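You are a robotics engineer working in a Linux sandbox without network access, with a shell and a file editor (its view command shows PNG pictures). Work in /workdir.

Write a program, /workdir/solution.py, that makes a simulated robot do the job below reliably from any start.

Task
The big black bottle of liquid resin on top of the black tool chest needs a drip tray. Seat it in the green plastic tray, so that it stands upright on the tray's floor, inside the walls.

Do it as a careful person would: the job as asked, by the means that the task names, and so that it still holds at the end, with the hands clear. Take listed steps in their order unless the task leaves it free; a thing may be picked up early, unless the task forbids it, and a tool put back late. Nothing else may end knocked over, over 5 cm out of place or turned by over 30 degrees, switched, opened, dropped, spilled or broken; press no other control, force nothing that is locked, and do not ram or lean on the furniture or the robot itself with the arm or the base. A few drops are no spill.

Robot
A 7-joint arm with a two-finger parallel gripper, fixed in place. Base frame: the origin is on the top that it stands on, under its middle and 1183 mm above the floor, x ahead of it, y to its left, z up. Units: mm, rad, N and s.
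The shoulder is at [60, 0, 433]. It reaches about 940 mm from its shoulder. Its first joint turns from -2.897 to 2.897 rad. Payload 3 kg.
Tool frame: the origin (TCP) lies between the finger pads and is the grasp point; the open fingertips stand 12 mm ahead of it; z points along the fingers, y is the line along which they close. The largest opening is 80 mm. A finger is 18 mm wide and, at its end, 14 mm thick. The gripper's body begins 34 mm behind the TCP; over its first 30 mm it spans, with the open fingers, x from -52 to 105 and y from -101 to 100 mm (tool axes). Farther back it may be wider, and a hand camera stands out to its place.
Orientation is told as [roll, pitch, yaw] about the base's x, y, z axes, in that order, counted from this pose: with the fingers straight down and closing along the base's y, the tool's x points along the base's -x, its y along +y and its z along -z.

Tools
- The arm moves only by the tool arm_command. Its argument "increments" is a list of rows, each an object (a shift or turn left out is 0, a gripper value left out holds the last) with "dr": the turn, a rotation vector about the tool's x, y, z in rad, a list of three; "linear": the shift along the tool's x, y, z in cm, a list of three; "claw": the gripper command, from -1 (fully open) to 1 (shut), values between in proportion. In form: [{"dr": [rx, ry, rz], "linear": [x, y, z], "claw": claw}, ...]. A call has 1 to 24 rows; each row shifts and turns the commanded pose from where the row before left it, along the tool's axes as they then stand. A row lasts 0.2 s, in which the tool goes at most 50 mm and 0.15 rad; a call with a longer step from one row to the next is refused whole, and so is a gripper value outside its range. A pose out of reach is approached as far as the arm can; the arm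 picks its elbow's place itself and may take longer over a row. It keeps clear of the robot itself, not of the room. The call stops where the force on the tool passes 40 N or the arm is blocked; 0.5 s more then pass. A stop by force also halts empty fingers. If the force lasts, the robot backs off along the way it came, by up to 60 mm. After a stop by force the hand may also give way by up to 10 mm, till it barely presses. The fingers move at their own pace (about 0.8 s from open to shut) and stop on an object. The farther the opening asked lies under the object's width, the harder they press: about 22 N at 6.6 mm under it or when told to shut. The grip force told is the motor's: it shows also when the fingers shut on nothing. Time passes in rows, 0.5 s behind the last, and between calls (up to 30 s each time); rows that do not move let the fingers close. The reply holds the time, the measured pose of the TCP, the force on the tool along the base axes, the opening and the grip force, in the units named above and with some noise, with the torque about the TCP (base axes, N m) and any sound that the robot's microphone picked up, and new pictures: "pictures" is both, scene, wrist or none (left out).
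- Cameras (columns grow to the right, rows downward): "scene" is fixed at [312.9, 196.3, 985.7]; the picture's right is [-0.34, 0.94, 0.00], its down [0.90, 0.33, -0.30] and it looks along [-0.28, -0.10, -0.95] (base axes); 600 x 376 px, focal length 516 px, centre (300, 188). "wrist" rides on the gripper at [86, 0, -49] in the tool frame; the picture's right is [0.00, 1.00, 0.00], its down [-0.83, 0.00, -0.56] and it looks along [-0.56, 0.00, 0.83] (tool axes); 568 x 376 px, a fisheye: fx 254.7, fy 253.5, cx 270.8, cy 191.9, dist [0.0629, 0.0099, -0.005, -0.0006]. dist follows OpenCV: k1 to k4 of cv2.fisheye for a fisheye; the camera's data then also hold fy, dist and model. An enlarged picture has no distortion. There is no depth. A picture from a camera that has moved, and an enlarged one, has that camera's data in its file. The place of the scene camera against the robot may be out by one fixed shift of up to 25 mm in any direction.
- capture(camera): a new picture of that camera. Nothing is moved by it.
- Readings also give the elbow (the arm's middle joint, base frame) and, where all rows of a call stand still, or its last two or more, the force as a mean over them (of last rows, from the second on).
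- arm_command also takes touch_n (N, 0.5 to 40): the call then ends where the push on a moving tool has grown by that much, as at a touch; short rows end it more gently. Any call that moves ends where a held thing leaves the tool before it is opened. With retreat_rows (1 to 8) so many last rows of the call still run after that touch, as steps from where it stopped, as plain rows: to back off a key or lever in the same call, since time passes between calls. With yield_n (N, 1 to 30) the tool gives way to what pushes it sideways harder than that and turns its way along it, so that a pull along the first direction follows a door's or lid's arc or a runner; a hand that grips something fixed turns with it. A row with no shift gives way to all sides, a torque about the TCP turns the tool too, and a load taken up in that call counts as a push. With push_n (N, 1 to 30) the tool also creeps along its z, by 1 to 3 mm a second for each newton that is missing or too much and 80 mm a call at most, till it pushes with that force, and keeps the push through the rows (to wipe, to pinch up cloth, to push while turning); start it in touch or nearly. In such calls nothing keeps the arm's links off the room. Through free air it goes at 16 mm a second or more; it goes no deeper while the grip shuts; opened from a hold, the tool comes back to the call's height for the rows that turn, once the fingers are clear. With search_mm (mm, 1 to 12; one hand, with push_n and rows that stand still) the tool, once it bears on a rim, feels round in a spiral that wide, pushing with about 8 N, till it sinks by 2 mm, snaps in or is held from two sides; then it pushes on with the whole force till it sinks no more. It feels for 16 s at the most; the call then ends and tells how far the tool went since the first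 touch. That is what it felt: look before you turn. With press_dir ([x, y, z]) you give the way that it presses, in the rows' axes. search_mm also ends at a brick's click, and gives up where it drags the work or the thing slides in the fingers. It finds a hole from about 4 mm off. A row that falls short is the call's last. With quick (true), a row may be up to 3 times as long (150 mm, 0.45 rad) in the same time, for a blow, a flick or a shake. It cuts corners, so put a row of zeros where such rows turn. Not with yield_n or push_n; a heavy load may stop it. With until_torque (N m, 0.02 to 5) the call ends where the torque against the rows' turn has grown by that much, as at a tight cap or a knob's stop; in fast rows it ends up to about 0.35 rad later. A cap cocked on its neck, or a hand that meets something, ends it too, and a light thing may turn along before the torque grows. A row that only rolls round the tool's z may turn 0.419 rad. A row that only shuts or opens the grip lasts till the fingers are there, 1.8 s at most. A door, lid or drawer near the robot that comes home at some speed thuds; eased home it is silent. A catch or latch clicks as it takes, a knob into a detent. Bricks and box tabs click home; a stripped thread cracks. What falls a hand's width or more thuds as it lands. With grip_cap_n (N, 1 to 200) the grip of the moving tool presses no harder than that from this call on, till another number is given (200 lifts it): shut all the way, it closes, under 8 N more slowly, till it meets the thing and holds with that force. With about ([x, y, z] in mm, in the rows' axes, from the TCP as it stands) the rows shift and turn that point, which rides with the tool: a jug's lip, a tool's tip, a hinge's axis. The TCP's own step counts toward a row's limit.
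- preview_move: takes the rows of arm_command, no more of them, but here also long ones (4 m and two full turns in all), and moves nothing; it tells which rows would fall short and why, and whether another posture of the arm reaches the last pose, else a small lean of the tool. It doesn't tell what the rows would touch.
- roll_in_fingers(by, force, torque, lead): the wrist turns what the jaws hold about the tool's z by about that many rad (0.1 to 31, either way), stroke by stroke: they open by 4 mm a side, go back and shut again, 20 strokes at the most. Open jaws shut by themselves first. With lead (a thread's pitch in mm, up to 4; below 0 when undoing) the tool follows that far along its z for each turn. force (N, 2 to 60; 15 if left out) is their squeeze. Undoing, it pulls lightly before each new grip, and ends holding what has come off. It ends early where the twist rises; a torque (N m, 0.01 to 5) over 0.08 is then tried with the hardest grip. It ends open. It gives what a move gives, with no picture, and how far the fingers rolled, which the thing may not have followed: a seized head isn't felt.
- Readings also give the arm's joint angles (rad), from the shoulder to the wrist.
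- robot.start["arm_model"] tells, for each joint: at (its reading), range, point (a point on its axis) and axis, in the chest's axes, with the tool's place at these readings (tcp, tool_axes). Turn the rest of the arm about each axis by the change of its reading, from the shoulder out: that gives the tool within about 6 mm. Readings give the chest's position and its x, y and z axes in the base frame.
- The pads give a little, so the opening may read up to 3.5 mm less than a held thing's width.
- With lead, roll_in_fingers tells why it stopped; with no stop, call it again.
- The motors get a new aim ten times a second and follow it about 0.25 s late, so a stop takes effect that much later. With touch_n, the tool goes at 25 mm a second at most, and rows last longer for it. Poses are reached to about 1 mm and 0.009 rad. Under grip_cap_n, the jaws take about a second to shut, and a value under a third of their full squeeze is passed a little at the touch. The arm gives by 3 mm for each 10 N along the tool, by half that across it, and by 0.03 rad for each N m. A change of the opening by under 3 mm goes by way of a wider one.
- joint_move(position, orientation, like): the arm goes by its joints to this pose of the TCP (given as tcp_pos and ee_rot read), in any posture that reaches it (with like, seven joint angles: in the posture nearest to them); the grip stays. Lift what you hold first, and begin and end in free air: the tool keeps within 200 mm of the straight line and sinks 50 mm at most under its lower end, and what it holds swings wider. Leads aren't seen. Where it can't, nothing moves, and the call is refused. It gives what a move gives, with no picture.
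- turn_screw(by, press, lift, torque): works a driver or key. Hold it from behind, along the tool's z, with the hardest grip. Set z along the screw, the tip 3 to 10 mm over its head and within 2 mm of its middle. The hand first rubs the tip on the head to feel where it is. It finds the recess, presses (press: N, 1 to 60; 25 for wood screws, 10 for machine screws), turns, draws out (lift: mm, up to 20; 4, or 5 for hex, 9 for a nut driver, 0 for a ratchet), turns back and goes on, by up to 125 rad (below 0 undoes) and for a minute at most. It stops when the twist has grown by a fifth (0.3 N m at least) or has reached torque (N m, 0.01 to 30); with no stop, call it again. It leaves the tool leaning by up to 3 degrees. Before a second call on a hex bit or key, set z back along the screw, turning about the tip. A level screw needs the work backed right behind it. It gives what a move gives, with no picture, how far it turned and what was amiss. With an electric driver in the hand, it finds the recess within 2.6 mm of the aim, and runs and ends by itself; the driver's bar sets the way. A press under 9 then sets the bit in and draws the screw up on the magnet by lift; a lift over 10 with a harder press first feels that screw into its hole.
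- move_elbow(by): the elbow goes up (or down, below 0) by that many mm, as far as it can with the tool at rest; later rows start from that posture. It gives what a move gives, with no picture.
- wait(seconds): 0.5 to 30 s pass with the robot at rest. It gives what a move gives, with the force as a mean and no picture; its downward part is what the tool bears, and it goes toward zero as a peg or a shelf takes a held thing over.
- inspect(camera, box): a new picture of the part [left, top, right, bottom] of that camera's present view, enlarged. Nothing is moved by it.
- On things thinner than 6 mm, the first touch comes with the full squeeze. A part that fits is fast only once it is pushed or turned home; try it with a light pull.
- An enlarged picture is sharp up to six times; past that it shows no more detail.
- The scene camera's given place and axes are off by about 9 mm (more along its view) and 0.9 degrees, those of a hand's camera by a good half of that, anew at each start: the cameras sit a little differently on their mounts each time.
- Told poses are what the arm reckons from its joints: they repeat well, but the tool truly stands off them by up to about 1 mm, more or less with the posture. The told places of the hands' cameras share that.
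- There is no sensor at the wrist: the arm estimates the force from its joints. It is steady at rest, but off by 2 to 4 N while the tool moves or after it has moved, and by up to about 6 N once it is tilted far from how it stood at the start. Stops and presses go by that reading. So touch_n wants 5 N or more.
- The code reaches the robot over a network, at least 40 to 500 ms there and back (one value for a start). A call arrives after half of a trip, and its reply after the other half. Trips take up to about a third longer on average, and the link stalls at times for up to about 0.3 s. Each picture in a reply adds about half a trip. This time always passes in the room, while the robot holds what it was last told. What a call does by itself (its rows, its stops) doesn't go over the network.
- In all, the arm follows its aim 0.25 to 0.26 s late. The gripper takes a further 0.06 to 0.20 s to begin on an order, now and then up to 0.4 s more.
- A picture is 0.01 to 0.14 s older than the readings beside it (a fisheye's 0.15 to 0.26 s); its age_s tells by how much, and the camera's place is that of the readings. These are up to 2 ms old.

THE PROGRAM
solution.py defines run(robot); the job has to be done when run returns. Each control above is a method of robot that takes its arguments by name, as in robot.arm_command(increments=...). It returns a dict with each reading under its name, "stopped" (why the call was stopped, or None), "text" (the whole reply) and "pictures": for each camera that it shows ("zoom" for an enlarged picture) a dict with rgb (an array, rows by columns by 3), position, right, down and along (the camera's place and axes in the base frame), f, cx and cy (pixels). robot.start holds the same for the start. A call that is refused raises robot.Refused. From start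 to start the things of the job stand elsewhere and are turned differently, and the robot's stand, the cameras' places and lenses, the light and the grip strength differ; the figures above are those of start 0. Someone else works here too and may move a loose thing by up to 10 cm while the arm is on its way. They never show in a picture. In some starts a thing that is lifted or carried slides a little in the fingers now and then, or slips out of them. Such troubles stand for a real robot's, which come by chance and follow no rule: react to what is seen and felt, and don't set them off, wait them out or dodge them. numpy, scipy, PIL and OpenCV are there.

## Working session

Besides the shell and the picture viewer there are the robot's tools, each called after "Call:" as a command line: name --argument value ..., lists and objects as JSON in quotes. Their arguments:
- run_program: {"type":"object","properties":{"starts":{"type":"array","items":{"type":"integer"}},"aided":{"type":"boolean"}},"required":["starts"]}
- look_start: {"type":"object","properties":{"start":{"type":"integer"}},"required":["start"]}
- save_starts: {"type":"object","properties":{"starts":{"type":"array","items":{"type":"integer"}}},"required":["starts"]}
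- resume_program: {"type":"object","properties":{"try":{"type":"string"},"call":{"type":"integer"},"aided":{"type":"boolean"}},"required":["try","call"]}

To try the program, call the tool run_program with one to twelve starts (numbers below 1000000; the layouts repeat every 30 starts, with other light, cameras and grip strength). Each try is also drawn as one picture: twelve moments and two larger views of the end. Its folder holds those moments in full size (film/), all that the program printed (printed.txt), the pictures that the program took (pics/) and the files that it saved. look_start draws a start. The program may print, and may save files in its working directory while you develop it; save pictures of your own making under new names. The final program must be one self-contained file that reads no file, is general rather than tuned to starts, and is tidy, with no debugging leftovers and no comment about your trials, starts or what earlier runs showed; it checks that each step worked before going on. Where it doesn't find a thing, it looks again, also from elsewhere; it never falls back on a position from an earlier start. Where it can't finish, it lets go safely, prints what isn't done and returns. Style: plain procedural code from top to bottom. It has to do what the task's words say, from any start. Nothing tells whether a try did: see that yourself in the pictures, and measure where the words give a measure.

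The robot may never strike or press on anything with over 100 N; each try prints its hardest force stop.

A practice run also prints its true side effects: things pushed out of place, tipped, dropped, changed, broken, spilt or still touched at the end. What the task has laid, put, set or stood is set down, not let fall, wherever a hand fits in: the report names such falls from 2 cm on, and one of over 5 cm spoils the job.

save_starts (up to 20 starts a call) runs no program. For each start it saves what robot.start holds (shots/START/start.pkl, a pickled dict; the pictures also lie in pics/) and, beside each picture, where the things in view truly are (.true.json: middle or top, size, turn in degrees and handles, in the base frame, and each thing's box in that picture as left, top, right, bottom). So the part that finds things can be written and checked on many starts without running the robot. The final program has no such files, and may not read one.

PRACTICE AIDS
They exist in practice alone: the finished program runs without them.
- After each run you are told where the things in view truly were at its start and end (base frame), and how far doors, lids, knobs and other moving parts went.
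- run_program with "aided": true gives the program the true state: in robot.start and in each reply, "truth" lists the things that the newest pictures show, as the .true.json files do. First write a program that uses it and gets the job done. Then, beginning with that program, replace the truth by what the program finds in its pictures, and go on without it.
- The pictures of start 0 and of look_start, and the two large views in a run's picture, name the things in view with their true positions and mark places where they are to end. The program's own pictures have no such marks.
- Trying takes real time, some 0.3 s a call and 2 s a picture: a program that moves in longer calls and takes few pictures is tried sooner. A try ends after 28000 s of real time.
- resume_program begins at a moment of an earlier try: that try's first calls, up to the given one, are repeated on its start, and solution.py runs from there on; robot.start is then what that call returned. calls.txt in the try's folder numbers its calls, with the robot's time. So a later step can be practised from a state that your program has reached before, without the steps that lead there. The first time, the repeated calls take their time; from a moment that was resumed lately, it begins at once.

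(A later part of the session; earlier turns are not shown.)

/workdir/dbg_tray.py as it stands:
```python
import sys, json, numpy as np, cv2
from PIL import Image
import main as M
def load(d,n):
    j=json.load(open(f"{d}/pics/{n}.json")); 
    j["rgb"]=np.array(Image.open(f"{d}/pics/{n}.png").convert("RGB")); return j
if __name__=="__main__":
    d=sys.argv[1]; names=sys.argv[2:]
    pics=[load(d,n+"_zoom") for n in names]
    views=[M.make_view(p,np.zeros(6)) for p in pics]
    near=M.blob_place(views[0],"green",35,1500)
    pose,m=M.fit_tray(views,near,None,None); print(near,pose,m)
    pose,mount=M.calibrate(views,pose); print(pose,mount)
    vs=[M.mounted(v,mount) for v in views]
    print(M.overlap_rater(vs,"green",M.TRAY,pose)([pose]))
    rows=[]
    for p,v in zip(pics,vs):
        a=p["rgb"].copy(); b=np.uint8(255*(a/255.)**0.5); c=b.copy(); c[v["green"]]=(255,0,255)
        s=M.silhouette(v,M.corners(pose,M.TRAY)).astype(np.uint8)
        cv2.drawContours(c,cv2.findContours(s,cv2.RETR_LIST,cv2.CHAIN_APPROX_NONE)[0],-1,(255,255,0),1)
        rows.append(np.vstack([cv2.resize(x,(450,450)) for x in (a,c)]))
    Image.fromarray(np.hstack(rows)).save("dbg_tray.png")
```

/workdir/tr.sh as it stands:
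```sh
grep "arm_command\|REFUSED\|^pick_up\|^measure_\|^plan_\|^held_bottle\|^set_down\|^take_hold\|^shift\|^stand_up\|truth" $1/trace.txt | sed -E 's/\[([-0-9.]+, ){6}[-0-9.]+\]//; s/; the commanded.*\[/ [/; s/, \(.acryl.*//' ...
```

Call:
run_program --starts '[217,315,386,332,337,373,336,369,387,318,329,407]' --aided true

```text
start 217: the program ran to its end; ended at 112 s after 55 calls; force stops 0; side effects: none; picture: runs/025_start217/film.png
truly, at the start (base frame, mm): resin bottle middle [243.0, 43.0, 88.0], turned 15.0 degrees; parts bin middle [517.0, 134.0, 38.0], turned -101.0 degrees
truly, at the end (base frame, mm): resin bottle middle [515.0, 134.0, 90.0], turned 12.0 degrees; parts bin middle [517.0, 134.0, 38.0], turned -101.0 degrees; acrylic paint bottle middle [455.0, -82.0, 75.0], turned 19.0 degrees
truly, parts that move: tool chest sixth drawer slides from 0 (shut) to 360 (open) mm: 0 at the start, 0 to 0 on the way, 0 at the end
Not yet: the bottle slipped out while it was carried
The bottle stands in the tray.

start 315: the program ran to its end; ended at 101 s after 45 calls; force stops 0; side effects: none; picture: runs/025_start315/film.png
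truly, at the start (base frame, mm): resin bottle middle [-264.0, 23.0, 88.0], turned 111.0 degrees; parts bin middle [361.0, 210.0, 38.0], turned -165.0 degrees
truly, at the end (base frame, mm): resin bottle middle [363.0, 209.0, 90.0], turned -31.0 degrees; parts bin middle [361.0, 210.0, 38.0], turned -165.0 degrees; acrylic paint bottle middle [239.0, -82.0, 75.0], turned 19.0 degrees
The bottle stands in the tray.

start 386: the program ran to its end; ended at 73 s after 36 calls; force stops 0; side effects: none; picture: runs/025_start386/film.png
truly, at the start (base frame, mm): resin bottle middle [286.0, 126.0, 88.0], turned -125.0 degrees; parts bin middle [364.0, 376.0, 38.0], turned -42.0 degrees; acrylic paint bottle middle [485.0, 298.0, 75.0], turned 64.0 degrees
truly, at the end (base frame, mm): resin bottle middle [361.0, 376.0, 90.0], turned -103.0 degrees; parts bin middle [364.0, 376.0, 38.0], turned -42.0 degrees; acrylic paint bottle middle [485.0, 298.0, 75.0], turned 64.0 degrees
truly, parts that move: tool chest sixth drawer slides from 0 (shut) to 360 (open) mm: 0 at the start, 0 to 0 on the way, 0 at the end
The bottle stands in the tray.

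start 332: the program ran to its end; ended at 66 s after 35 calls; force stops 0; side effects: none; picture: runs/025_start332/film.png
truly, at the start (base frame, mm): resin bottle middle [79.0, -225.0, 88.0], turned -154.0 degrees; parts bin middle [287.0, -143.0, 38.0], turned 52.0 degrees
truly, at the end (base frame, mm): resin bottle middle [289.0, -142.0, 90.0], turned -101.0 degrees; parts bin middle [287.0, -143.0, 38.0], turned 52.0 degrees; acrylic paint bottle middle [134.0, -320.0, 75.0], turned -26.0 degrees
truly, parts that move: tool chest sixth drawer slides from 0 (shut) to 360 (open) mm: 0 at the start, 0 to 0 on the way, 0 at the end
The bottle stands in the tray.

start 337: the program ran to its end; ended at 534 s after 178 calls; force stops 0; side effects: none; picture: runs/025_start337/film.png
truly, at the start (base frame, mm): resin bottle middle [243.0, 43.0, 88.0], turned 15.0 degrees; parts bin middle [517.0, 134.0, 38.0], turned -101.0 degrees
truly, at the end (base frame, mm): resin bottle middle [475.0, 222.0, 90.0], turned 132.0 degrees; parts bin middle [474.0, 222.0, 38.0], turned -99.0 degrees; acrylic paint bottle middle [455.0, -82.0, 75.0], turned 19.0 degrees
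truly, parts that move: tool chest sixth drawer slides from 0 (shut) to 360 (open) mm: 0 at the start, 0 to 0 on the way, 0 at the end
Not yet: the bottle slipped out while it was carried
Not yet: the bottle doesn't stand in the tray
Not yet: the hand met something on its way to the bottle
Not yet: the hand met something on its way to the bottle
Not yet: the hand met something on its way to the bottle
Not yet: the hand met something on its way to the bottle
Not yet: the bottle doesn't stand in the tray
Not yet: the bottle doesn't stand in the tray
The bottle stands in the tray.

start 373: the program ran to its end; ended at 71 s after 35 calls; force stops 0; side effects: none; picture: runs/025_start373/film.png
truly, at the start (base frame, mm): resin bottle middle [-2.0, -186.0, 88.0], turned -72.0 degrees; parts bin middle [59.0, -468.0, 38.0], turned 170.0 degrees; acrylic paint bottle middle [-182.0, -404.0, 75.0], turned -71.0 degrees
truly, at the end (base frame, mm): resin bottle middle [60.0, -468.0, 90.0], turned -53.0 degrees; parts bin middle [59.0, -468.0, 38.0], turned 170.0 degrees; acrylic paint bottle middle [-182.0, -404.0, 75.0], turned -71.0 degrees
truly, parts that move: tool chest sixth drawer slides from 0 (shut) to 360 (open) mm: 0 at the start, 0 to 0 on the way, 0 at the end
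The bottle stands in the tray.

start 336: the program ran to its end; ended at 69 s after 35 calls; force stops 0; side effects: none; picture: runs/025_start336/film.png
truly, at the start (base frame, mm): resin bottle middle [282.0, -179.0, 88.0], turned -144.0 degrees; parts bin middle [341.0, 40.0, 38.0], turned 20.0 degrees
truly, at the end (base frame, mm): resin bottle middle [342.0, 39.0, 90.0], turned -97.0 degrees; parts bin middle [341.0, 40.0, 38.0], turned 20.0 degrees; acrylic paint bottle middle [514.0, -232.0, 75.0], turned 19.0 degrees
truly, parts that move: tool chest sixth drawer slides from 0 (shut) to 360 (open) mm: 0 at the start, 0 to 0 on the way, 0 at the end
The bottle stands in the tray.

start 369: the program ran to its end; ended at 196 s after 98 calls; force stops 0; side effects: none; picture: runs/025_start369/film.png
truly, at the start (base frame, mm): resin bottle middle [191.0, -128.0, 88.0], turned -159.0 degrees; parts bin middle [512.0, 114.0, 38.0], turned -30.0 degrees; acrylic paint bottle middle [473.0, -180.0, 75.0], turned 19.0 degrees
truly, at the end (base frame, mm): resin bottle middle [515.0, 114.0, 90.0], turned -95.0 degrees; parts bin middle [512.0, 114.0, 38.0], turned -30.0 degrees; acrylic paint bottle middle [473.0, -180.0, 75.0], turned 19.0 degrees
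truly, parts that move: tool chest sixth drawer slides from 0 (shut) to 360 (open) mm: 0 at the start, 0 to 0 on the way, 0 at the end; tool chest fifth drawer slides from 0 (shut) to 360 (open) mm: 0 at the start, 0 to 0 on the way, 0 at the end
Not yet: the bottle slipped out while it was carried
Not yet: the bottle slipped out while it was carried
Not yet: the bottle slipped out while it was carried
The bottle stands in the tray.

start 387: the program ran to its end; ended at 82 s after 50 calls; force stops 0; side effects: none; picture: runs/025_start387/film.png
truly, at the start (base frame, mm): resin bottle middle [232.0, 133.0, 88.0], turned -72.0 degrees; parts bin middle [316.0, 356.0, 38.0], turned -156.0 degrees; acrylic paint bottle middle [378.0, 191.0, 75.0], turned 64.0 degrees
truly, at the end (base frame, mm): resin bottle middle [232.0, 133.0, 88.0], turned -72.0 degrees; parts bin middle [316.0, 356.0, 38.0], turned -156.0 degrees
Not done, the bottle is not seated in the tray: the green tray wasn't found.

start 318: the program ran to its end; ended at 69 s after 36 calls; force stops 0; side effects: none; picture: runs/025_start318/film.png
truly, at the start (base frame, mm): resin bottle middle [50.0, -292.0, 88.0], turned 41.0 degrees; parts bin middle [314.0, -376.0, 38.0], turned 161.0 degrees; acrylic paint bottle middle [214.0, -596.0, 75.0], turned -26.0 degrees
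truly, at the end (base frame, mm): resin bottle middle [313.0, -375.0, 90.0], turned 76.0 degrees; parts bin middle [314.0, -376.0, 38.0], turned 161.0 degrees; acrylic paint bottle middle [214.0, -596.0, 75.0], turned -26.0 degrees
truly, parts that move: tool chest sixth drawer slides from 0 (shut) to 360 (open) mm: 0 at the start, 0 to 0 on the way, 0 at the end
The bottle stands in the tray.

start 329: the program ran to its end; ended at 77 s after 35 calls; force stops 0; side effects: none; picture: runs/025_start329/film.png
truly, at the start (base frame, mm): resin bottle middle [289.0, 88.0, 88.0], turned 67.0 degrees; parts bin middle [201.0, 284.0, 38.0], turned -70.0 degrees
truly, at the end (base frame, mm): resin bottle middle [205.0, 284.0, 90.0], turned 109.0 degrees; parts bin middle [201.0, 284.0, 38.0], turned -70.0 degrees; acrylic paint bottle middle [314.0, 198.0, 75.0], turned 64.0 degrees
truly, parts that move: tool chest sixth drawer slides from 0 (shut) to 360 (open) mm: 0 at the start, 0 to 0 on the way, 0 at the end; tool chest fifth drawer slides from 0 (shut) to 360 (open) mm: 0 at the start, 0 to 0 on the way, 0 at the end
The bottle stands in the tray.

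start 407: the program ran to its end; ended at 65 s after 36 calls; force stops 0; side effects: none; picture: runs/025_start407/film.png
truly, at the start (base frame, mm): resin bottle middle [233.0, 247.0, 88.0], turned -149.0 degrees; parts bin middle [150.0, 464.0, 38.0], turned -12.0 degrees; acrylic paint bottle middle [475.0, 358.0, 75.0], turned 64.0 degrees
truly, at the end (base frame, mm): resin bottle middle [150.0, 464.0, 90.0], turned -125.0 degrees; parts bin middle [150.0, 464.0, 38.0], turned -12.0 degrees; acrylic paint bottle middle [475.0, 358.0, 75.0], turned 64.0 degrees
truly, parts that move: tool chest sixth drawer slides from 0 (shut) to 360 (open) mm: 0 at the start, 0 to 0 on the way, 0 at the end
The bottle stands in the tray.
```

```bash
cd /workdir; ls runs/025_start387/pics | head -12; python3 dbg_tray.py runs/025_start387 $(ls runs/025_start387/pics | grep zoom.png | head -3 | cut -c1-3) 2>&1 | tail -3; python3 - <<'E'
from PIL import Image; import glob,numpy as np
d='/workdir/runs/025_start387/pics/'
z=sorted(glob.glob(d+'*zoom.png'))[:2]
ims=[Image.open(d+'000_scene.png').convert('RGB')]+[Image.open(f).convert('RGB').resize((376,376)) for f in z]
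Image.fromarray(np.hstack(ims)).save('/workdir/dbg.png')
E
sh tr.sh runs/025_start337 200
```

```text
000_scene.json
000_scene.png
000_wrist.json
000_wrist.png
001_scene.json
001_scene.png
004_zoom.json
004_zoom.png
007_zoom.json
007_zoom.png
008_scene.json
008_scene.png
    region = rings((near * (1, 1, 0), UP), [(170, 0), (boxes[..., :2].max() + 60, boxes[..., 2].max())])
                    ~~~~~^~~~~~~~~~~
TypeError: can't multiply sequence by non-int of type 'NoneType'
  truth [('resin', [243.0, 43.0, 88.0], 15.0, 0), ('parts', [517.0, 134.0, 38.0], -101.0, 0)]
  truth [('resin', [243.0, 43.0, 88.0], 15.0, 0), ('parts', [517.0, 134.0, 38.0], -101.0, 0)
measure_tray  [547.34 159.83  35.  ] None -> True [1.1s]
measure_bottle  [259.12  66.05   0.  ] -> ([242.17  43.24   0.  ],[0. 0. 1.]) [0.7s]
plan_pick  [242.17  43.24   0.  ] -> ([ 0.23 -0.21  0.    2.95  0.    1.05  0.  ],(([242.17  43.24 158.  ],z[-0.59 -0.14 -0.8 ]))) [0.1s]
  > arm_command 13 27.4 [242.7, 42.1, 158.1] [-0.1, -1.6, 0.8] 79.9 0.1   []
  > arm_command 3 29.2 [242.7, 42.1, 158.1] [0.0, -0.6, 0.4] 39.2 36.7   []
take_hold  ([242.17  43.24   0.  ],[0. 0. 1.]) [ 0.23 -0.21  0.    2.95  0.    1.05  0.  ] (([242.97  42.49 158.  ],z[-0.59 -0.14 -0.8 ])) 19.80 -> None [0.2s]
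  > arm_command 4 30.8 [242.8, 41.5, 198.0] [-0.9, -0.2, -5.3] 39.2 37.2   []
pick_up  ([242.17  43.24   0.  ],[0. 0. 1.]) -> None [0.3s]
  truth [('resin', [243.0, 42.0, 127.0], 15.0, 0), ('parts', [517.0, 134.0, 38.0], -101.0, 0)
held_bottle  view8 -> ([242.91  42.98  41.18],[ 0.   -0.01  1.  ]) [0.2s]
  > arm_command 24 35.5 [374.5, 82.3, 205.5] [0.4, -0.2, 1.2] 0.0 19.5  stopped in row 17: the held thing left the tool []
  > arm_command 3 37.7 [373.7, 82.0, 205.6] [0.4, -0.8, 0.6] 79.7 0.0   []
  > arm_command 2 38.8 [373.5, 81.9, 219.5] [-0.3, -0.4, 0.1] 79.7 0.1   []
  truth [('resin', [445.0, 12.0, 36.0], 60.0, 90), ('parts', [517.0, 134.0, 38.0], -101.0, 0)
measure_bottle  [373.5  81.9 219.5] -> ([368.7   55.51  34.6 ],[ 0.87 -0.5   0.02]) [8.1s]
measure_tray  [516.3  133.89   4.52] ([368.7   55.51  34.6 ],[ 0.87 -0.5   0.02]) -> True [1.1s]
plan_righting  ([368.7   55.51  34.6 ],[ 0.87 -0.5   0.02]) 12 -> None [0.1s]
plan_righting  ([368.7   55.51  34.6 ],[ 0.87 -0.5   0.02]) 2 -> None [0.1s]
plan_righting  ([265.02  97.45  36.  ],[ 0.87 -0.5  -0.  ]) 8 -> None [0.2s]
plan_righting  ([255.02  16.71  36.  ],[ 1.   -0.02 -0.  ]) 8 -> None [0.4s]
plan_righting  ([300.02  16.71  36.  ],[ 1.   -0.02 -0.  ]) 8 -> None [0.4s]
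plan_righting  ([345.02  16.71  36.  ],[ 1.   -0.02 -0.  ]) 8 -> None [0.4s]
plan_righting  ([322.99  30.33  36.  ],[0.09 1.   0.  ]) 8 -> ([ 0.78  0.06 -0.02  2.62 -0.46  0.99 -3.5 ],(([337.76 187.64  36.  ],z[-0.05 -0.56 -0.83]),([341.81 230.78  36.  ],z[-0.05 -0.56 -0.83]),
plan_shift  ([368.7   55.51  34.6 ],[ 0.87 -0.5   0.02]) -> ([-1.05 -0.37  1.18  2.92  1.27  0.55 -0.52],(([411.3   29.53  40.51],z[ 0.14  0.2  -0.97]),([411.3   29.53 160.51],z[ 0.14  0.2  -0.97]),([
  > arm_command 24 81.8 [399.6, 16.4, 105.7] [0.7, -1.5, 1.5] 79.7 0.0   []
  > arm_command 14 85.3 [408.3, 31.6, 39.5] [-0.6, -1.8, -0.3] 79.7 0.1   []
  > arm_command 3 86.9 [408.3, 31.4, 39.8] [-1.9, -2.4, 1.8] 71.5 37.0   []
take_hold  ([368.7   55.51  34.6 ],[ 0.87 -0.5   0.02]) [-1.05 -0.37  1.18  2.92  1.27  0.55 -0.52] (([409.95  30.76  40.51],z[ 0.14  0.2  -0.97]),([409.95  30.76 160.51],z[ 0.14  0.2  -0.97]),([400.4
  > arm_command 24 92.6 [377.0, 41.3, 160.4] [0.3, -0.6, -4.8] 71.5 36.7   []
  > arm_command 24 99.0 [332.7, 73.0, 160.9] [-1.1, -1.1, -7.3] 71.5 36.9   []
  > arm_command 4 100.8 [326.5, 81.3, 160.9] [-0.7, -1.9, -6.1] 71.5 37.0   []
  > arm_command 24 107.1 [325.6, 80.9, 90.0] [0.0, 0.4, -3.8] 71.5 36.7   []
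  > arm_command 20 111.4 [325.3, 81.3, 43.8] [1.2, 0.3, -6.0] 71.5 36.8  stopped in row 18: the force on the tool changed by as much as was asked []
  > arm_command 3 112.9 [325.2, 81.4, 43.8] [1.1, 0.1, -1.1] 79.9 0.1   []
shift_into_open  ([368.7   55.51  34.6 ],[ 0.87 -0.5   0.02]) -> None [4.1s]
stand_up  ([368.7   55.51  34.6 ],[ 0.87 -0.5   0.02]) -> None [4.3s]
  > arm_command 13 116.3 [325.4, 81.6, 218.9] [-0.3, -1.2, -0.7] 79.9 0.0   []
  truth [('resin', [327.0, 122.0, 35.0], 176.0, 90), ('parts', [474.0, 222.0, 38.0], -99.0, 0)
measure_bottle  [325.4  81.6 218.9] -> ([319.54  34.69  30.32],[0.08 1.   0.05]) [9.8s]
  truth [('resin', [327.0, 122.0, 35.0], 176.0, 90), ('parts', [474.0, 222.0, 38.0], -99.0, 0)]
  truth [('resin', [327.0, 122.0, 35.0], 176.0, 90), ('parts', [474.0, 222.0, 38.0], -99.0, 0)
measure_tray  [515.67 133.7    4.52] ([319.54  34.69  30.32],[0.08 1.   0.05]) -> True [1.3s]
plan_righting  ([319.54  34.69  30.32],[0.08 1.   0.05]) 12 -> None [0.7s]
plan_righting  ([319.54  34.69  30.32],[0.08 1.   0.05]) 2 -> None [0.6s]
plan_righting  ([255.01  61.04  36.  ],[ 1.   -0.01 -0.  ]) 8 -> None [0.5s]
plan_righting  ([278.66 120.27  36.  ],[0.08 1.   0.  ]) 8 -> ([ 1.06  0.4   0.    2.21 -0.35  1.5  -0.21],(([292.01 277.7   36.  ],z[-0.07 -0.84 -0.54]),([293.42 294.31  36.  ],z[-0.07 -0.84 -0.54]),
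plan_shift  ([319.54  34.69  30.32],[0.08 1.   0.05]) -> ([ 1.   -0.1  -0.1   2.82 -0.64  0.8   0.03],(([324.97 111.6   38.47],z[ 0.18 -0.45 -0.87]),([324.97 111.6   42.47],z[ 0.18 -0.45 -0.87]),([321
  > arm_command 24 161.9 [309.2, 151.9, 115.1] [-1.4, -1.2, 0.9] 79.9 0.0   []
  > arm_command 18 166.2 [323.7, 116.4, 47.4] [-1.2, -1.7, 0.5] 79.9 0.0  stopped in row 17: the force on the tool changed by as much as was asked []
take_hold  ([319.54  34.69  30.32],[0.08 1.   0.05]) [ 1.   -0.1  -0.1   2.82 -0.64  0.8   0.03] (([326.06 109.72  38.47],z[ 0.18 -0.45 -0.87]),([326.06 109.72  42.47],z[ 0.18 -0.45 -0.87]),([322.92 1
shift_into_open  ([319.54  34.69  30.32],[0.08 1.   0.05]) -> the hand met something on its way to the bottle [4.5s]
stand_up  ([319.54  34.69  30.32],[0.08 1.   0.05]) -> the hand met something on its way to the bottle [5.8s]
  > arm_command 13 169.6 [323.5, 116.8, 219.2] [-1.7, -1.0, 0.1] 79.9 0.0   []
measure_bottle  [323.5 116.8 219.2] -> ([319.09  34.63  30.2 ],[0.09 1.   0.05]) [10.4s]
  truth [('resin', [327.0, 122.0, 35.0], 176.0, 90), ('parts', [474.0, 222.0, 38.0], -99.0, 0)]
  truth [('resin', [327.0, 122.0, 35.0], 176.0, 90), ('parts', [474.0, 222.0, 38.0], -99.0, 0)
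measure_tray  [473.63 221.94   4.56] ([319.09  34.63  30.2 ],[0.09 1.   0.05]) -> True [1.4s]
plan_righting  ([319.09  34.63  30.2 ],[0.09 1.   0.05]) 12 -> None [0.7s]
plan_righting  ([319.09  34.63  30.2 ],[0.09 1.   0.05]) 2 -> None [0.7s]
plan_righting  ([255.01  61.26  36.  ],[ 1.   -0.02 -0.  ]) 8 -> None [0.6s]
plan_righting  ([278.43 120.29  36.  ],[0.09 1.   0.  ]) 8 -> ([ 1.06  0.4   0.    2.21 -0.35  1.5  -0.21],(([292.27 277.68  36.  ],z[-0.07 -0.84 -0.54]),([293.72 294.28  36.  ],z[-0.07 -0.84 -0.54]),
plan_shift  ([319.09  34.63  30.2 ],[0.09 1.   0.05]) -> ([-0.28 -0.07  0.03  2.79  0.67  0.88  0.91],(([326.5  106.59  37.78],z[-0.17  0.53 -0.83]),([326.5  106.59  41.78],z[-0.17  0.53 -0.83]),([323
  > arm_command 24 217.2 [343.1, 53.1, 120.7] [-0.1, -0.7, 1.1] 79.9 0.0   []
  > arm_command 20 221.4 [330.2, 95.6, 55.1] [3.1, 0.3, 2.0] 79.9 0.1  stopped in row 18: the force on the tool changed by as much as was asked []
take_hold  ([319.09  34.63  30.2 ],[0.09 1.   0.05]) [-0.28 -0.07  0.03  2.79  0.67  0.88  0.91] (([327.17 107.24  37.78],z[-0.17  0.53 -0.83]),([327.17 107.24  41.78],z[-0.17  0.53 -0.83]),([324.05 1
shift_into_open  ([319.09  34.63  30.2 ],[0.09 1.   0.05]) -> the hand met something on its way to the bottle [4.9s]
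stand_up  ([319.09  34.63  30.2 ],[0.09 1.   0.05]) -> the hand met something on its way to the bottle [6.3s]
  > arm_command 12 224.8 [329.5, 94.6, 220.2] [0.3, 0.4, 1.0] 79.9 0.0   []
measure_bottle  [329.5  94.6 220.2] -> ([319.6   34.16  33.54],[0.08 1.   0.03]) [10.4s]
  truth [('resin', [327.0, 122.0, 35.0], 176.0, 90), ('parts', [474.0, 222.0, 38.0], -99.0, 0)]
  truth [('resin', [327.0, 122.0, 35.0], 176.0, 90), ('parts', [474.0, 222.0, 38.0], -99.0, 0)
measure_tray  [473.77 221.63   4.56] ([319.6   34.16  33.54],[0.08 1.   0.03]) -> True [1.3s]
plan_righting  ([319.6   34.16  33.54],[0.08 1.   0.03]) 12 -> None [0.6s]
plan_righting  ([319.6   34.16  33.54],[0.08 1.   0.03]) 2 -> None [0.6s]
plan_righting  ([255.01  60.87  36.  ],[ 1.   -0.01 -0.  ]) 8 -> None [0.6s]
plan_righting  ([278.82 120.25  36.  ],[0.08 1.   0.  ]) 8 -> ([ 1.07  0.39  0.    2.21 -0.35  1.5  -0.21],(([291.84 277.72  36.  ],z[-0.07 -0.84 -0.54]),([293.21 294.33  36.  ],z[-0.07 -0.84 -0.54]),
plan_shift  ([319.6   34.16  33.54],[0.08 1.   0.03]) -> ([-0.26 -0.08  0.04  2.8   0.67  0.86  0.94],(([326.65 106.3   39.64],z[-0.18  0.52 -0.84]),([326.65 106.3   43.64],z[-0.18  0.52 -0.84]),([323
  > arm_command 24 273.5 [343.3, 55.8, 120.9] [0.7, -0.7, 0.6] 79.9 0.0   []
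  > arm_command 20 277.8 [329.5, 96.9, 54.8] [-0.6, -0.9, 1.6] 79.9 0.0  stopped in row 18: the force on the tool changed by as much as was asked []
take_hold  ([319.6   34.16  33.54],[0.08 1.   0.03]) [-0.26 -0.08  0.04  2.8   0.67  0.86  0.94] (([327.05 107.1   39.64],z[-0.18  0.52 -0.84]),([327.05 107.1   43.64],z[-0.18  0.52 -0.84]),([323.92 1
shift_into_open  ([319.6   34.16  33.54],[0.08 1.   0.03]) -> the hand met something on its way to the bottle [4.8s]
stand_up  ([319.6   34.16  33.54],[0.08 1.   0.03]) -> the hand met something on its way to the bottle [6.1s]
  > arm_command 12 281.0 [329.0, 96.4, 220.5] [0.0, 0.4, 2.3] 79.9 0.0   []
  truth [('resin', [327.0, 123.0, 35.0], 176.0, 90), ('parts', [474.0, 222.0, 38.0], -99.0, 0)
measure_bottle  [329.   96.4 220.5] -> ([319.14  34.37  32.74],[0.09 1.   0.03]) [10.7s]
  truth [('resin', [327.0, 123.0, 35.0], 176.0, 90), ('parts', [474.0, 222.0, 38.0], -99.0, 0)]
  truth [('resin', [327.0, 123.0, 35.0], 176.0, 90), ('parts', [474.0, 222.0, 38.0], -99.0, 0)
measure_tray  [473.65 222.21   4.56] ([319.14  34.37  32.74],[0.09 1.   0.03]) -> True [1.3s]
plan_righting  ([319.14  34.37  32.74],[0.09 1.   0.03]) 12 -> None [0.7s]
plan_righting  ([319.14  34.37  32.74],[0.09 1.   0.03]) 2 -> None [0.7s]
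plan_righting  ([255.01  61.12  36.  ],[ 1.   -0.01 -0.  ]) 8 -> None [0.5s]
plan_righting  ([278.57 120.28  36.  ],[0.09 1.   0.  ]) 8 -> ([ 1.06  0.4   0.    2.21 -0.35  1.5  -0.21],(([292.11 277.69  36.  ],z[-0.07 -0.84 -0.54]),([293.54 294.3   36.  ],z[-0.07 -0.84 -0.54]),
plan_shift  ([319.14  34.37  32.74],[0.09 1.   0.03]) -> ([-0.27 -0.08  0.04  2.8   0.67  0.86  0.94],(([326.43 106.47  39.02],z[-0.17  0.52 -0.84]),([326.43 106.47  43.02],z[-0.17  0.52 -0.84]),([323
  > arm_command 24 330.1 [343.1, 55.0, 121.1] [1.5, -0.1, 1.3] 79.9 0.0   []
  > arm_command 20 334.5 [329.5, 96.2, 54.2] [0.5, 0.0, 3.1] 79.9 0.0  stopped in row 18: the force on the tool changed by as much as was asked []
take_hold  ([319.14  34.37  32.74],[0.09 1.   0.03]) [-0.27 -0.08  0.04  2.8   0.67  0.86  0.94] (([327.38 107.43  39.02],z[-0.17  0.52 -0.84]),([327.38 107.43  43.02],z[-0.17  0.52 -0.84]),([324.26 1
shift_into_open  ([319.14  34.37  32.74],[0.09 1.   0.03]) -> the hand met something on its way to the bottle [4.7s]
stand_up  ([319.14  34.37  32.74],[0.09 1.   0.03]) -> the hand met something on its way to the bottle [6.1s]
  > arm_command 12 337.6 [329.1, 95.2, 219.7] [1.0, 1.0, 0.1] 79.9 0.0   []
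measure_bottle  [329.1  95.2 219.7] -> ([319.99  33.96  39.13],[ 0.08  1.   -0.02]) [10.4s]
  truth [('resin', [327.0, 123.0, 35.0], 176.0, 90), ('parts', [474.0, 222.0, 38.0], -99.0, 0)]
  truth [('resin', [327.0, 123.0, 35.0], 176.0, 90), ('parts', [474.0, 222.0, 38.0], -99.0, 0)
measure_tray  [473.7  221.26   4.57] ([319.99  33.96  39.13],[ 0.08  1.   -0.02]) -> True [1.4s]
plan_righting  ([319.99  33.96  39.13],[ 0.08  1.   -0.02]) 12 -> None [0.6s]
plan_righting  ([319.99  33.96  39.13],[ 0.08  1.   -0.02]) 2 -> None [0.7s]
plan_righting  ([255.01  60.99  36.  ],[ 1.   -0.01 -0.  ]) 8 -> None [0.5s]
plan_righting  ([278.7  120.26  36.  ],[0.08 1.   0.  ]) 8 -> ([ 1.07  0.4   0.    2.21 -0.35  1.5  -0.21],(([291.97 277.71  36.  ],z[-0.07 -0.84 -0.54]),([293.37 294.31  36.  ],z[-0.07 -0.84 -0.54]),
plan_shift  ([319.99  33.96  39.13],[ 0.08  1.   -0.02]) -> ([ 0.4  -0.08 -0.09  2.79  0.11  0.68  1.87],(([327.53 108.66  42.71],z[-0.25  0.   -0.97]),([327.53 108.66  46.71],z[-0.25  0.   -0.97]),([
  > arm_command 24 387.4 [344.1, 110.7, 105.2] [0.9, -1.3, 0.6] 79.9 0.1   []
  > arm_command 13 390.7 [328.8, 112.3, 43.6] [-0.9, -0.9, -0.7] 79.9 0.0   []
  > arm_command 3 392.8 [328.7, 112.4, 43.7] [-0.3, -1.0, -1.8] 71.5 36.6   []
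take_hold  ([319.99  33.96  39.13],[ 0.08  1.   -0.02]) [ 0.4  -0.08 -0.09  2.79  0.11  0.68  1.87] (([327.73 111.68  42.71],z[-0.25  0.   -0.97]),([327.73 111.68  46.71],z[-0.25  0.   -0.97]),([324.5
  > arm_command 14 396.4 [286.2, 197.4, 44.9] [0.3, -1.4, -5.2] 71.5 36.9   []
  > arm_command 5 397.6 [287.1, 198.5, 44.0] [-0.1, -0.8, 4.3] 71.5 37.1  stopped in row 3: the force on the tool changed by as much as was asked []
  > arm_command 3 399.2 [286.6, 197.8, 43.7] [-1.2, -1.4, 0.3] 79.9 0.0   []
shift_into_open  ([319.99  33.96  39.13],[ 0.08  1.   -0.02]) -> None [4.4s]
stand_up  ([319.99  33.96  39.13],[ 0.08  1.   -0.02]) -> None [5.7s]
  > arm_command 13 402.6 [287.2, 198.0, 220.7] [-1.7, -0.7, 0.8] 79.9 0.2   []
  truth [('resin', [286.0, 209.0, 35.0], 175.0, 90), ('parts', [474.0, 222.0, 38.0], -99.0, 0)
measure_bottle  [287.2 198.  220.7] -> ([277.45 120.62  37.16],[ 0.09  1.   -0.  ]) [7.8s]
  truth [('resin', [286.0, 209.0, 35.0], 175.0, 90), ('parts', [474.0, 222.0, 38.0], -99.0, 0)]
  truth [('resin', [286.0, 209.0, 35.0], 175.0, 90), ('parts', [474.0, 222.0, 38.0], -99.0, 0)
measure_tray  [473.57 221.84   4.56] ([277.45 120.62  37.16],[ 0.09  1.   -0.  ]) -> True [1.3s]
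plan_righting  ([277.45 120.62  37.16],[ 0.09  1.   -0.  ]) 12 -> ([ 1.06  0.4   0.    2.21 -0.35  1.5  -0.21],(([292.21 277.93  36.97],z[-0.08 -0.84 -0.54]),([293.77 294.53  36.97],z[-0.08 -0.84 -0.5
  > arm_command 24 445.5 [291.5, 276.8, 101.8] [-2.1, -2.6, 0.8] 79.9 0.0   []
  > arm_command 13 448.9 [291.9, 276.1, 38.2] [-2.8, -2.4, 1.4] 79.9 0.0   []
  > arm_command 3 451.1 [291.8, 276.0, 38.0] [-2.7, -2.7, 1.5] 39.6 37.6   []
take_hold  ([277.45 120.62  37.16],[ 0.09  1.   -0.  ]) [ 1.06  0.4   0.    2.21 -0.35  1.5  -0.21] (([292.62 277.68  36.97],z[-0.08 -0.84 -0.54]),([294.18 294.28  36.97],z[-0.08 -0.84 -0.54]),([295.7
  > arm_command 24 456.7 [286.9, 218.0, 155.4] [-0.2, -0.8, -3.0] 39.1 8.6   []
  > arm_command 9 459.3 [278.9, 134.2, 159.2] [0.5, -1.6, -2.5] 39.1 9.0   []
  > arm_command 3 461.0 [278.9, 134.3, 159.2] [0.3, -1.7, 1.7] 79.9 0.0   []
stand_up  ([277.45 120.62  37.16],[ 0.09  1.   -0.  ]) -> None [3.2s]
  > arm_command 5 462.9 [278.6, 134.3, 219.9] [0.2, -1.5, 0.5] 79.9 0.1   []
  truth [('resin', [279.0, 136.0, 88.0], 136.0, 0), ('parts', [474.0, 222.0, 38.0], -99.0, 0)
measure_bottle  [278.6 134.3 219.9] -> ([278.47 135.38   0.  ],[0. 0. 1.]) [0.8s]
  truth [('resin', [279.0, 136.0, 88.0], 136.0, 0), ('parts', [474.0, 222.0, 38.0], -99.0, 0)]
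  truth [('resin', [279.0, 136.0, 88.0], 136.0, 0), ('parts', [474.0, 222.0, 38.0], -99.0, 0)
measure_tray  [473.58 222.63   4.56] ([278.47 135.38   0.  ],[0. 0. 1.]) -> True [1.2s]
plan_pick  [278.47 135.38   0.  ] -> ([ 0.55 -0.22 -0.    2.94  0.    0.78  0.  ],(([278.47 135.38 158.  ],z[-0.29 -0.18 -0.94]))) [0.1s]
  > arm_command 13 490.9 [279.4, 136.6, 158.3] [-0.5, -2.9, -0.2] 79.9 0.0   []
  > arm_command 3 492.8 [279.5, 136.3, 158.3] [-0.3, -3.4, -0.5] 39.1 36.9   []
take_hold  ([278.47 135.38   0.  ],[0. 0. 1.]) [ 0.55 -0.22 -0.    2.94  0.    0.78  0.  ] (([278.96 135.4  158.  ],z[-0.29 -0.18 -0.94])) 19.80 -> None [0.2s]
  > arm_command 4 494.4 [279.6, 135.7, 198.8] [-1.0, -0.6, -4.1] 39.1 37.5   []
pick_up  ([278.47 135.38   0.  ],[0. 0. 1.]) -> None [0.3s]
  truth [('resin', [279.0, 135.0, 128.0], 136.0, 0), ('parts', [474.0, 222.0, 38.0], -99.0, 0)
held_bottle  view57 -> ([278.2  135.11  41.83],[ 0. -0.  1.]) [0.2s]
  > arm_command 24 501.0 [432.7, 203.5, 262.3] [-0.1, -0.1, -5.4] 39.1 37.2   []
  > arm_command 4 502.7 [475.4, 222.0, 262.2] [-1.7, -1.3, -5.1] 39.1 37.7   []
  truth [('resin', [475.0, 222.0, 192.0], 132.0, 0), ('parts', [474.0, 222.0, 38.0], -99.0, 0)
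held_bottle  view58 -> ([473.69 220.33 104.68],[0.01 0.   1.  ]) [0.2s]
  > arm_command 18 508.0 [475.2, 222.3, 172.5] [-0.7, -0.4, -7.3] 39.1 36.8   []
  > arm_command 15 510.4 [475.4, 222.1, 161.4] [-0.7, -2.0, -4.8] 39.1 36.3  stopped in row 8: the force on the tool changed by as much as was asked []
  > arm_command 10 511.8 [475.4, 222.0, 161.3] [-0.9, -2.0, -5.0] 39.1 37.1  stopped in row 3: the force on the tool changed by as much as was asked []
  > arm_command 3 513.5 [475.5, 222.0, 161.2] [-0.2, -1.7, -0.5] 79.9 0.2   []
set_down  -> None [0.0s]
  > arm_command 5 515.3 [475.5, 222.0, 220.3] [0.8, 0.0, 0.5] 79.9 0.0   []
  truth [('resin', [475.0, 222.0, 90.0], 132.0, 0), ('parts', [474.0, 222.0, 38.0], -99.0, 0)
measure_bottle  [475.5 222.  220.3] -> ([474.45 221.35   0.  ],[0. 0. 1.]) [0.6s]
  truth [('resin', [475.0, 222.0, 90.0], 132.0, 0), ('parts', [474.0, 222.0, 38.0], -99.0, 0)]
  truth [('resin', [475.0, 222.0, 90.0], 132.0, 0), ('parts', [474.0, 222.0, 38.0], -99.0, 0)
measure_tray  [473.88 221.96  -1.73] ([474.45 221.35   0.  ],[0. 0. 1.]) -> True [1.1s]
```

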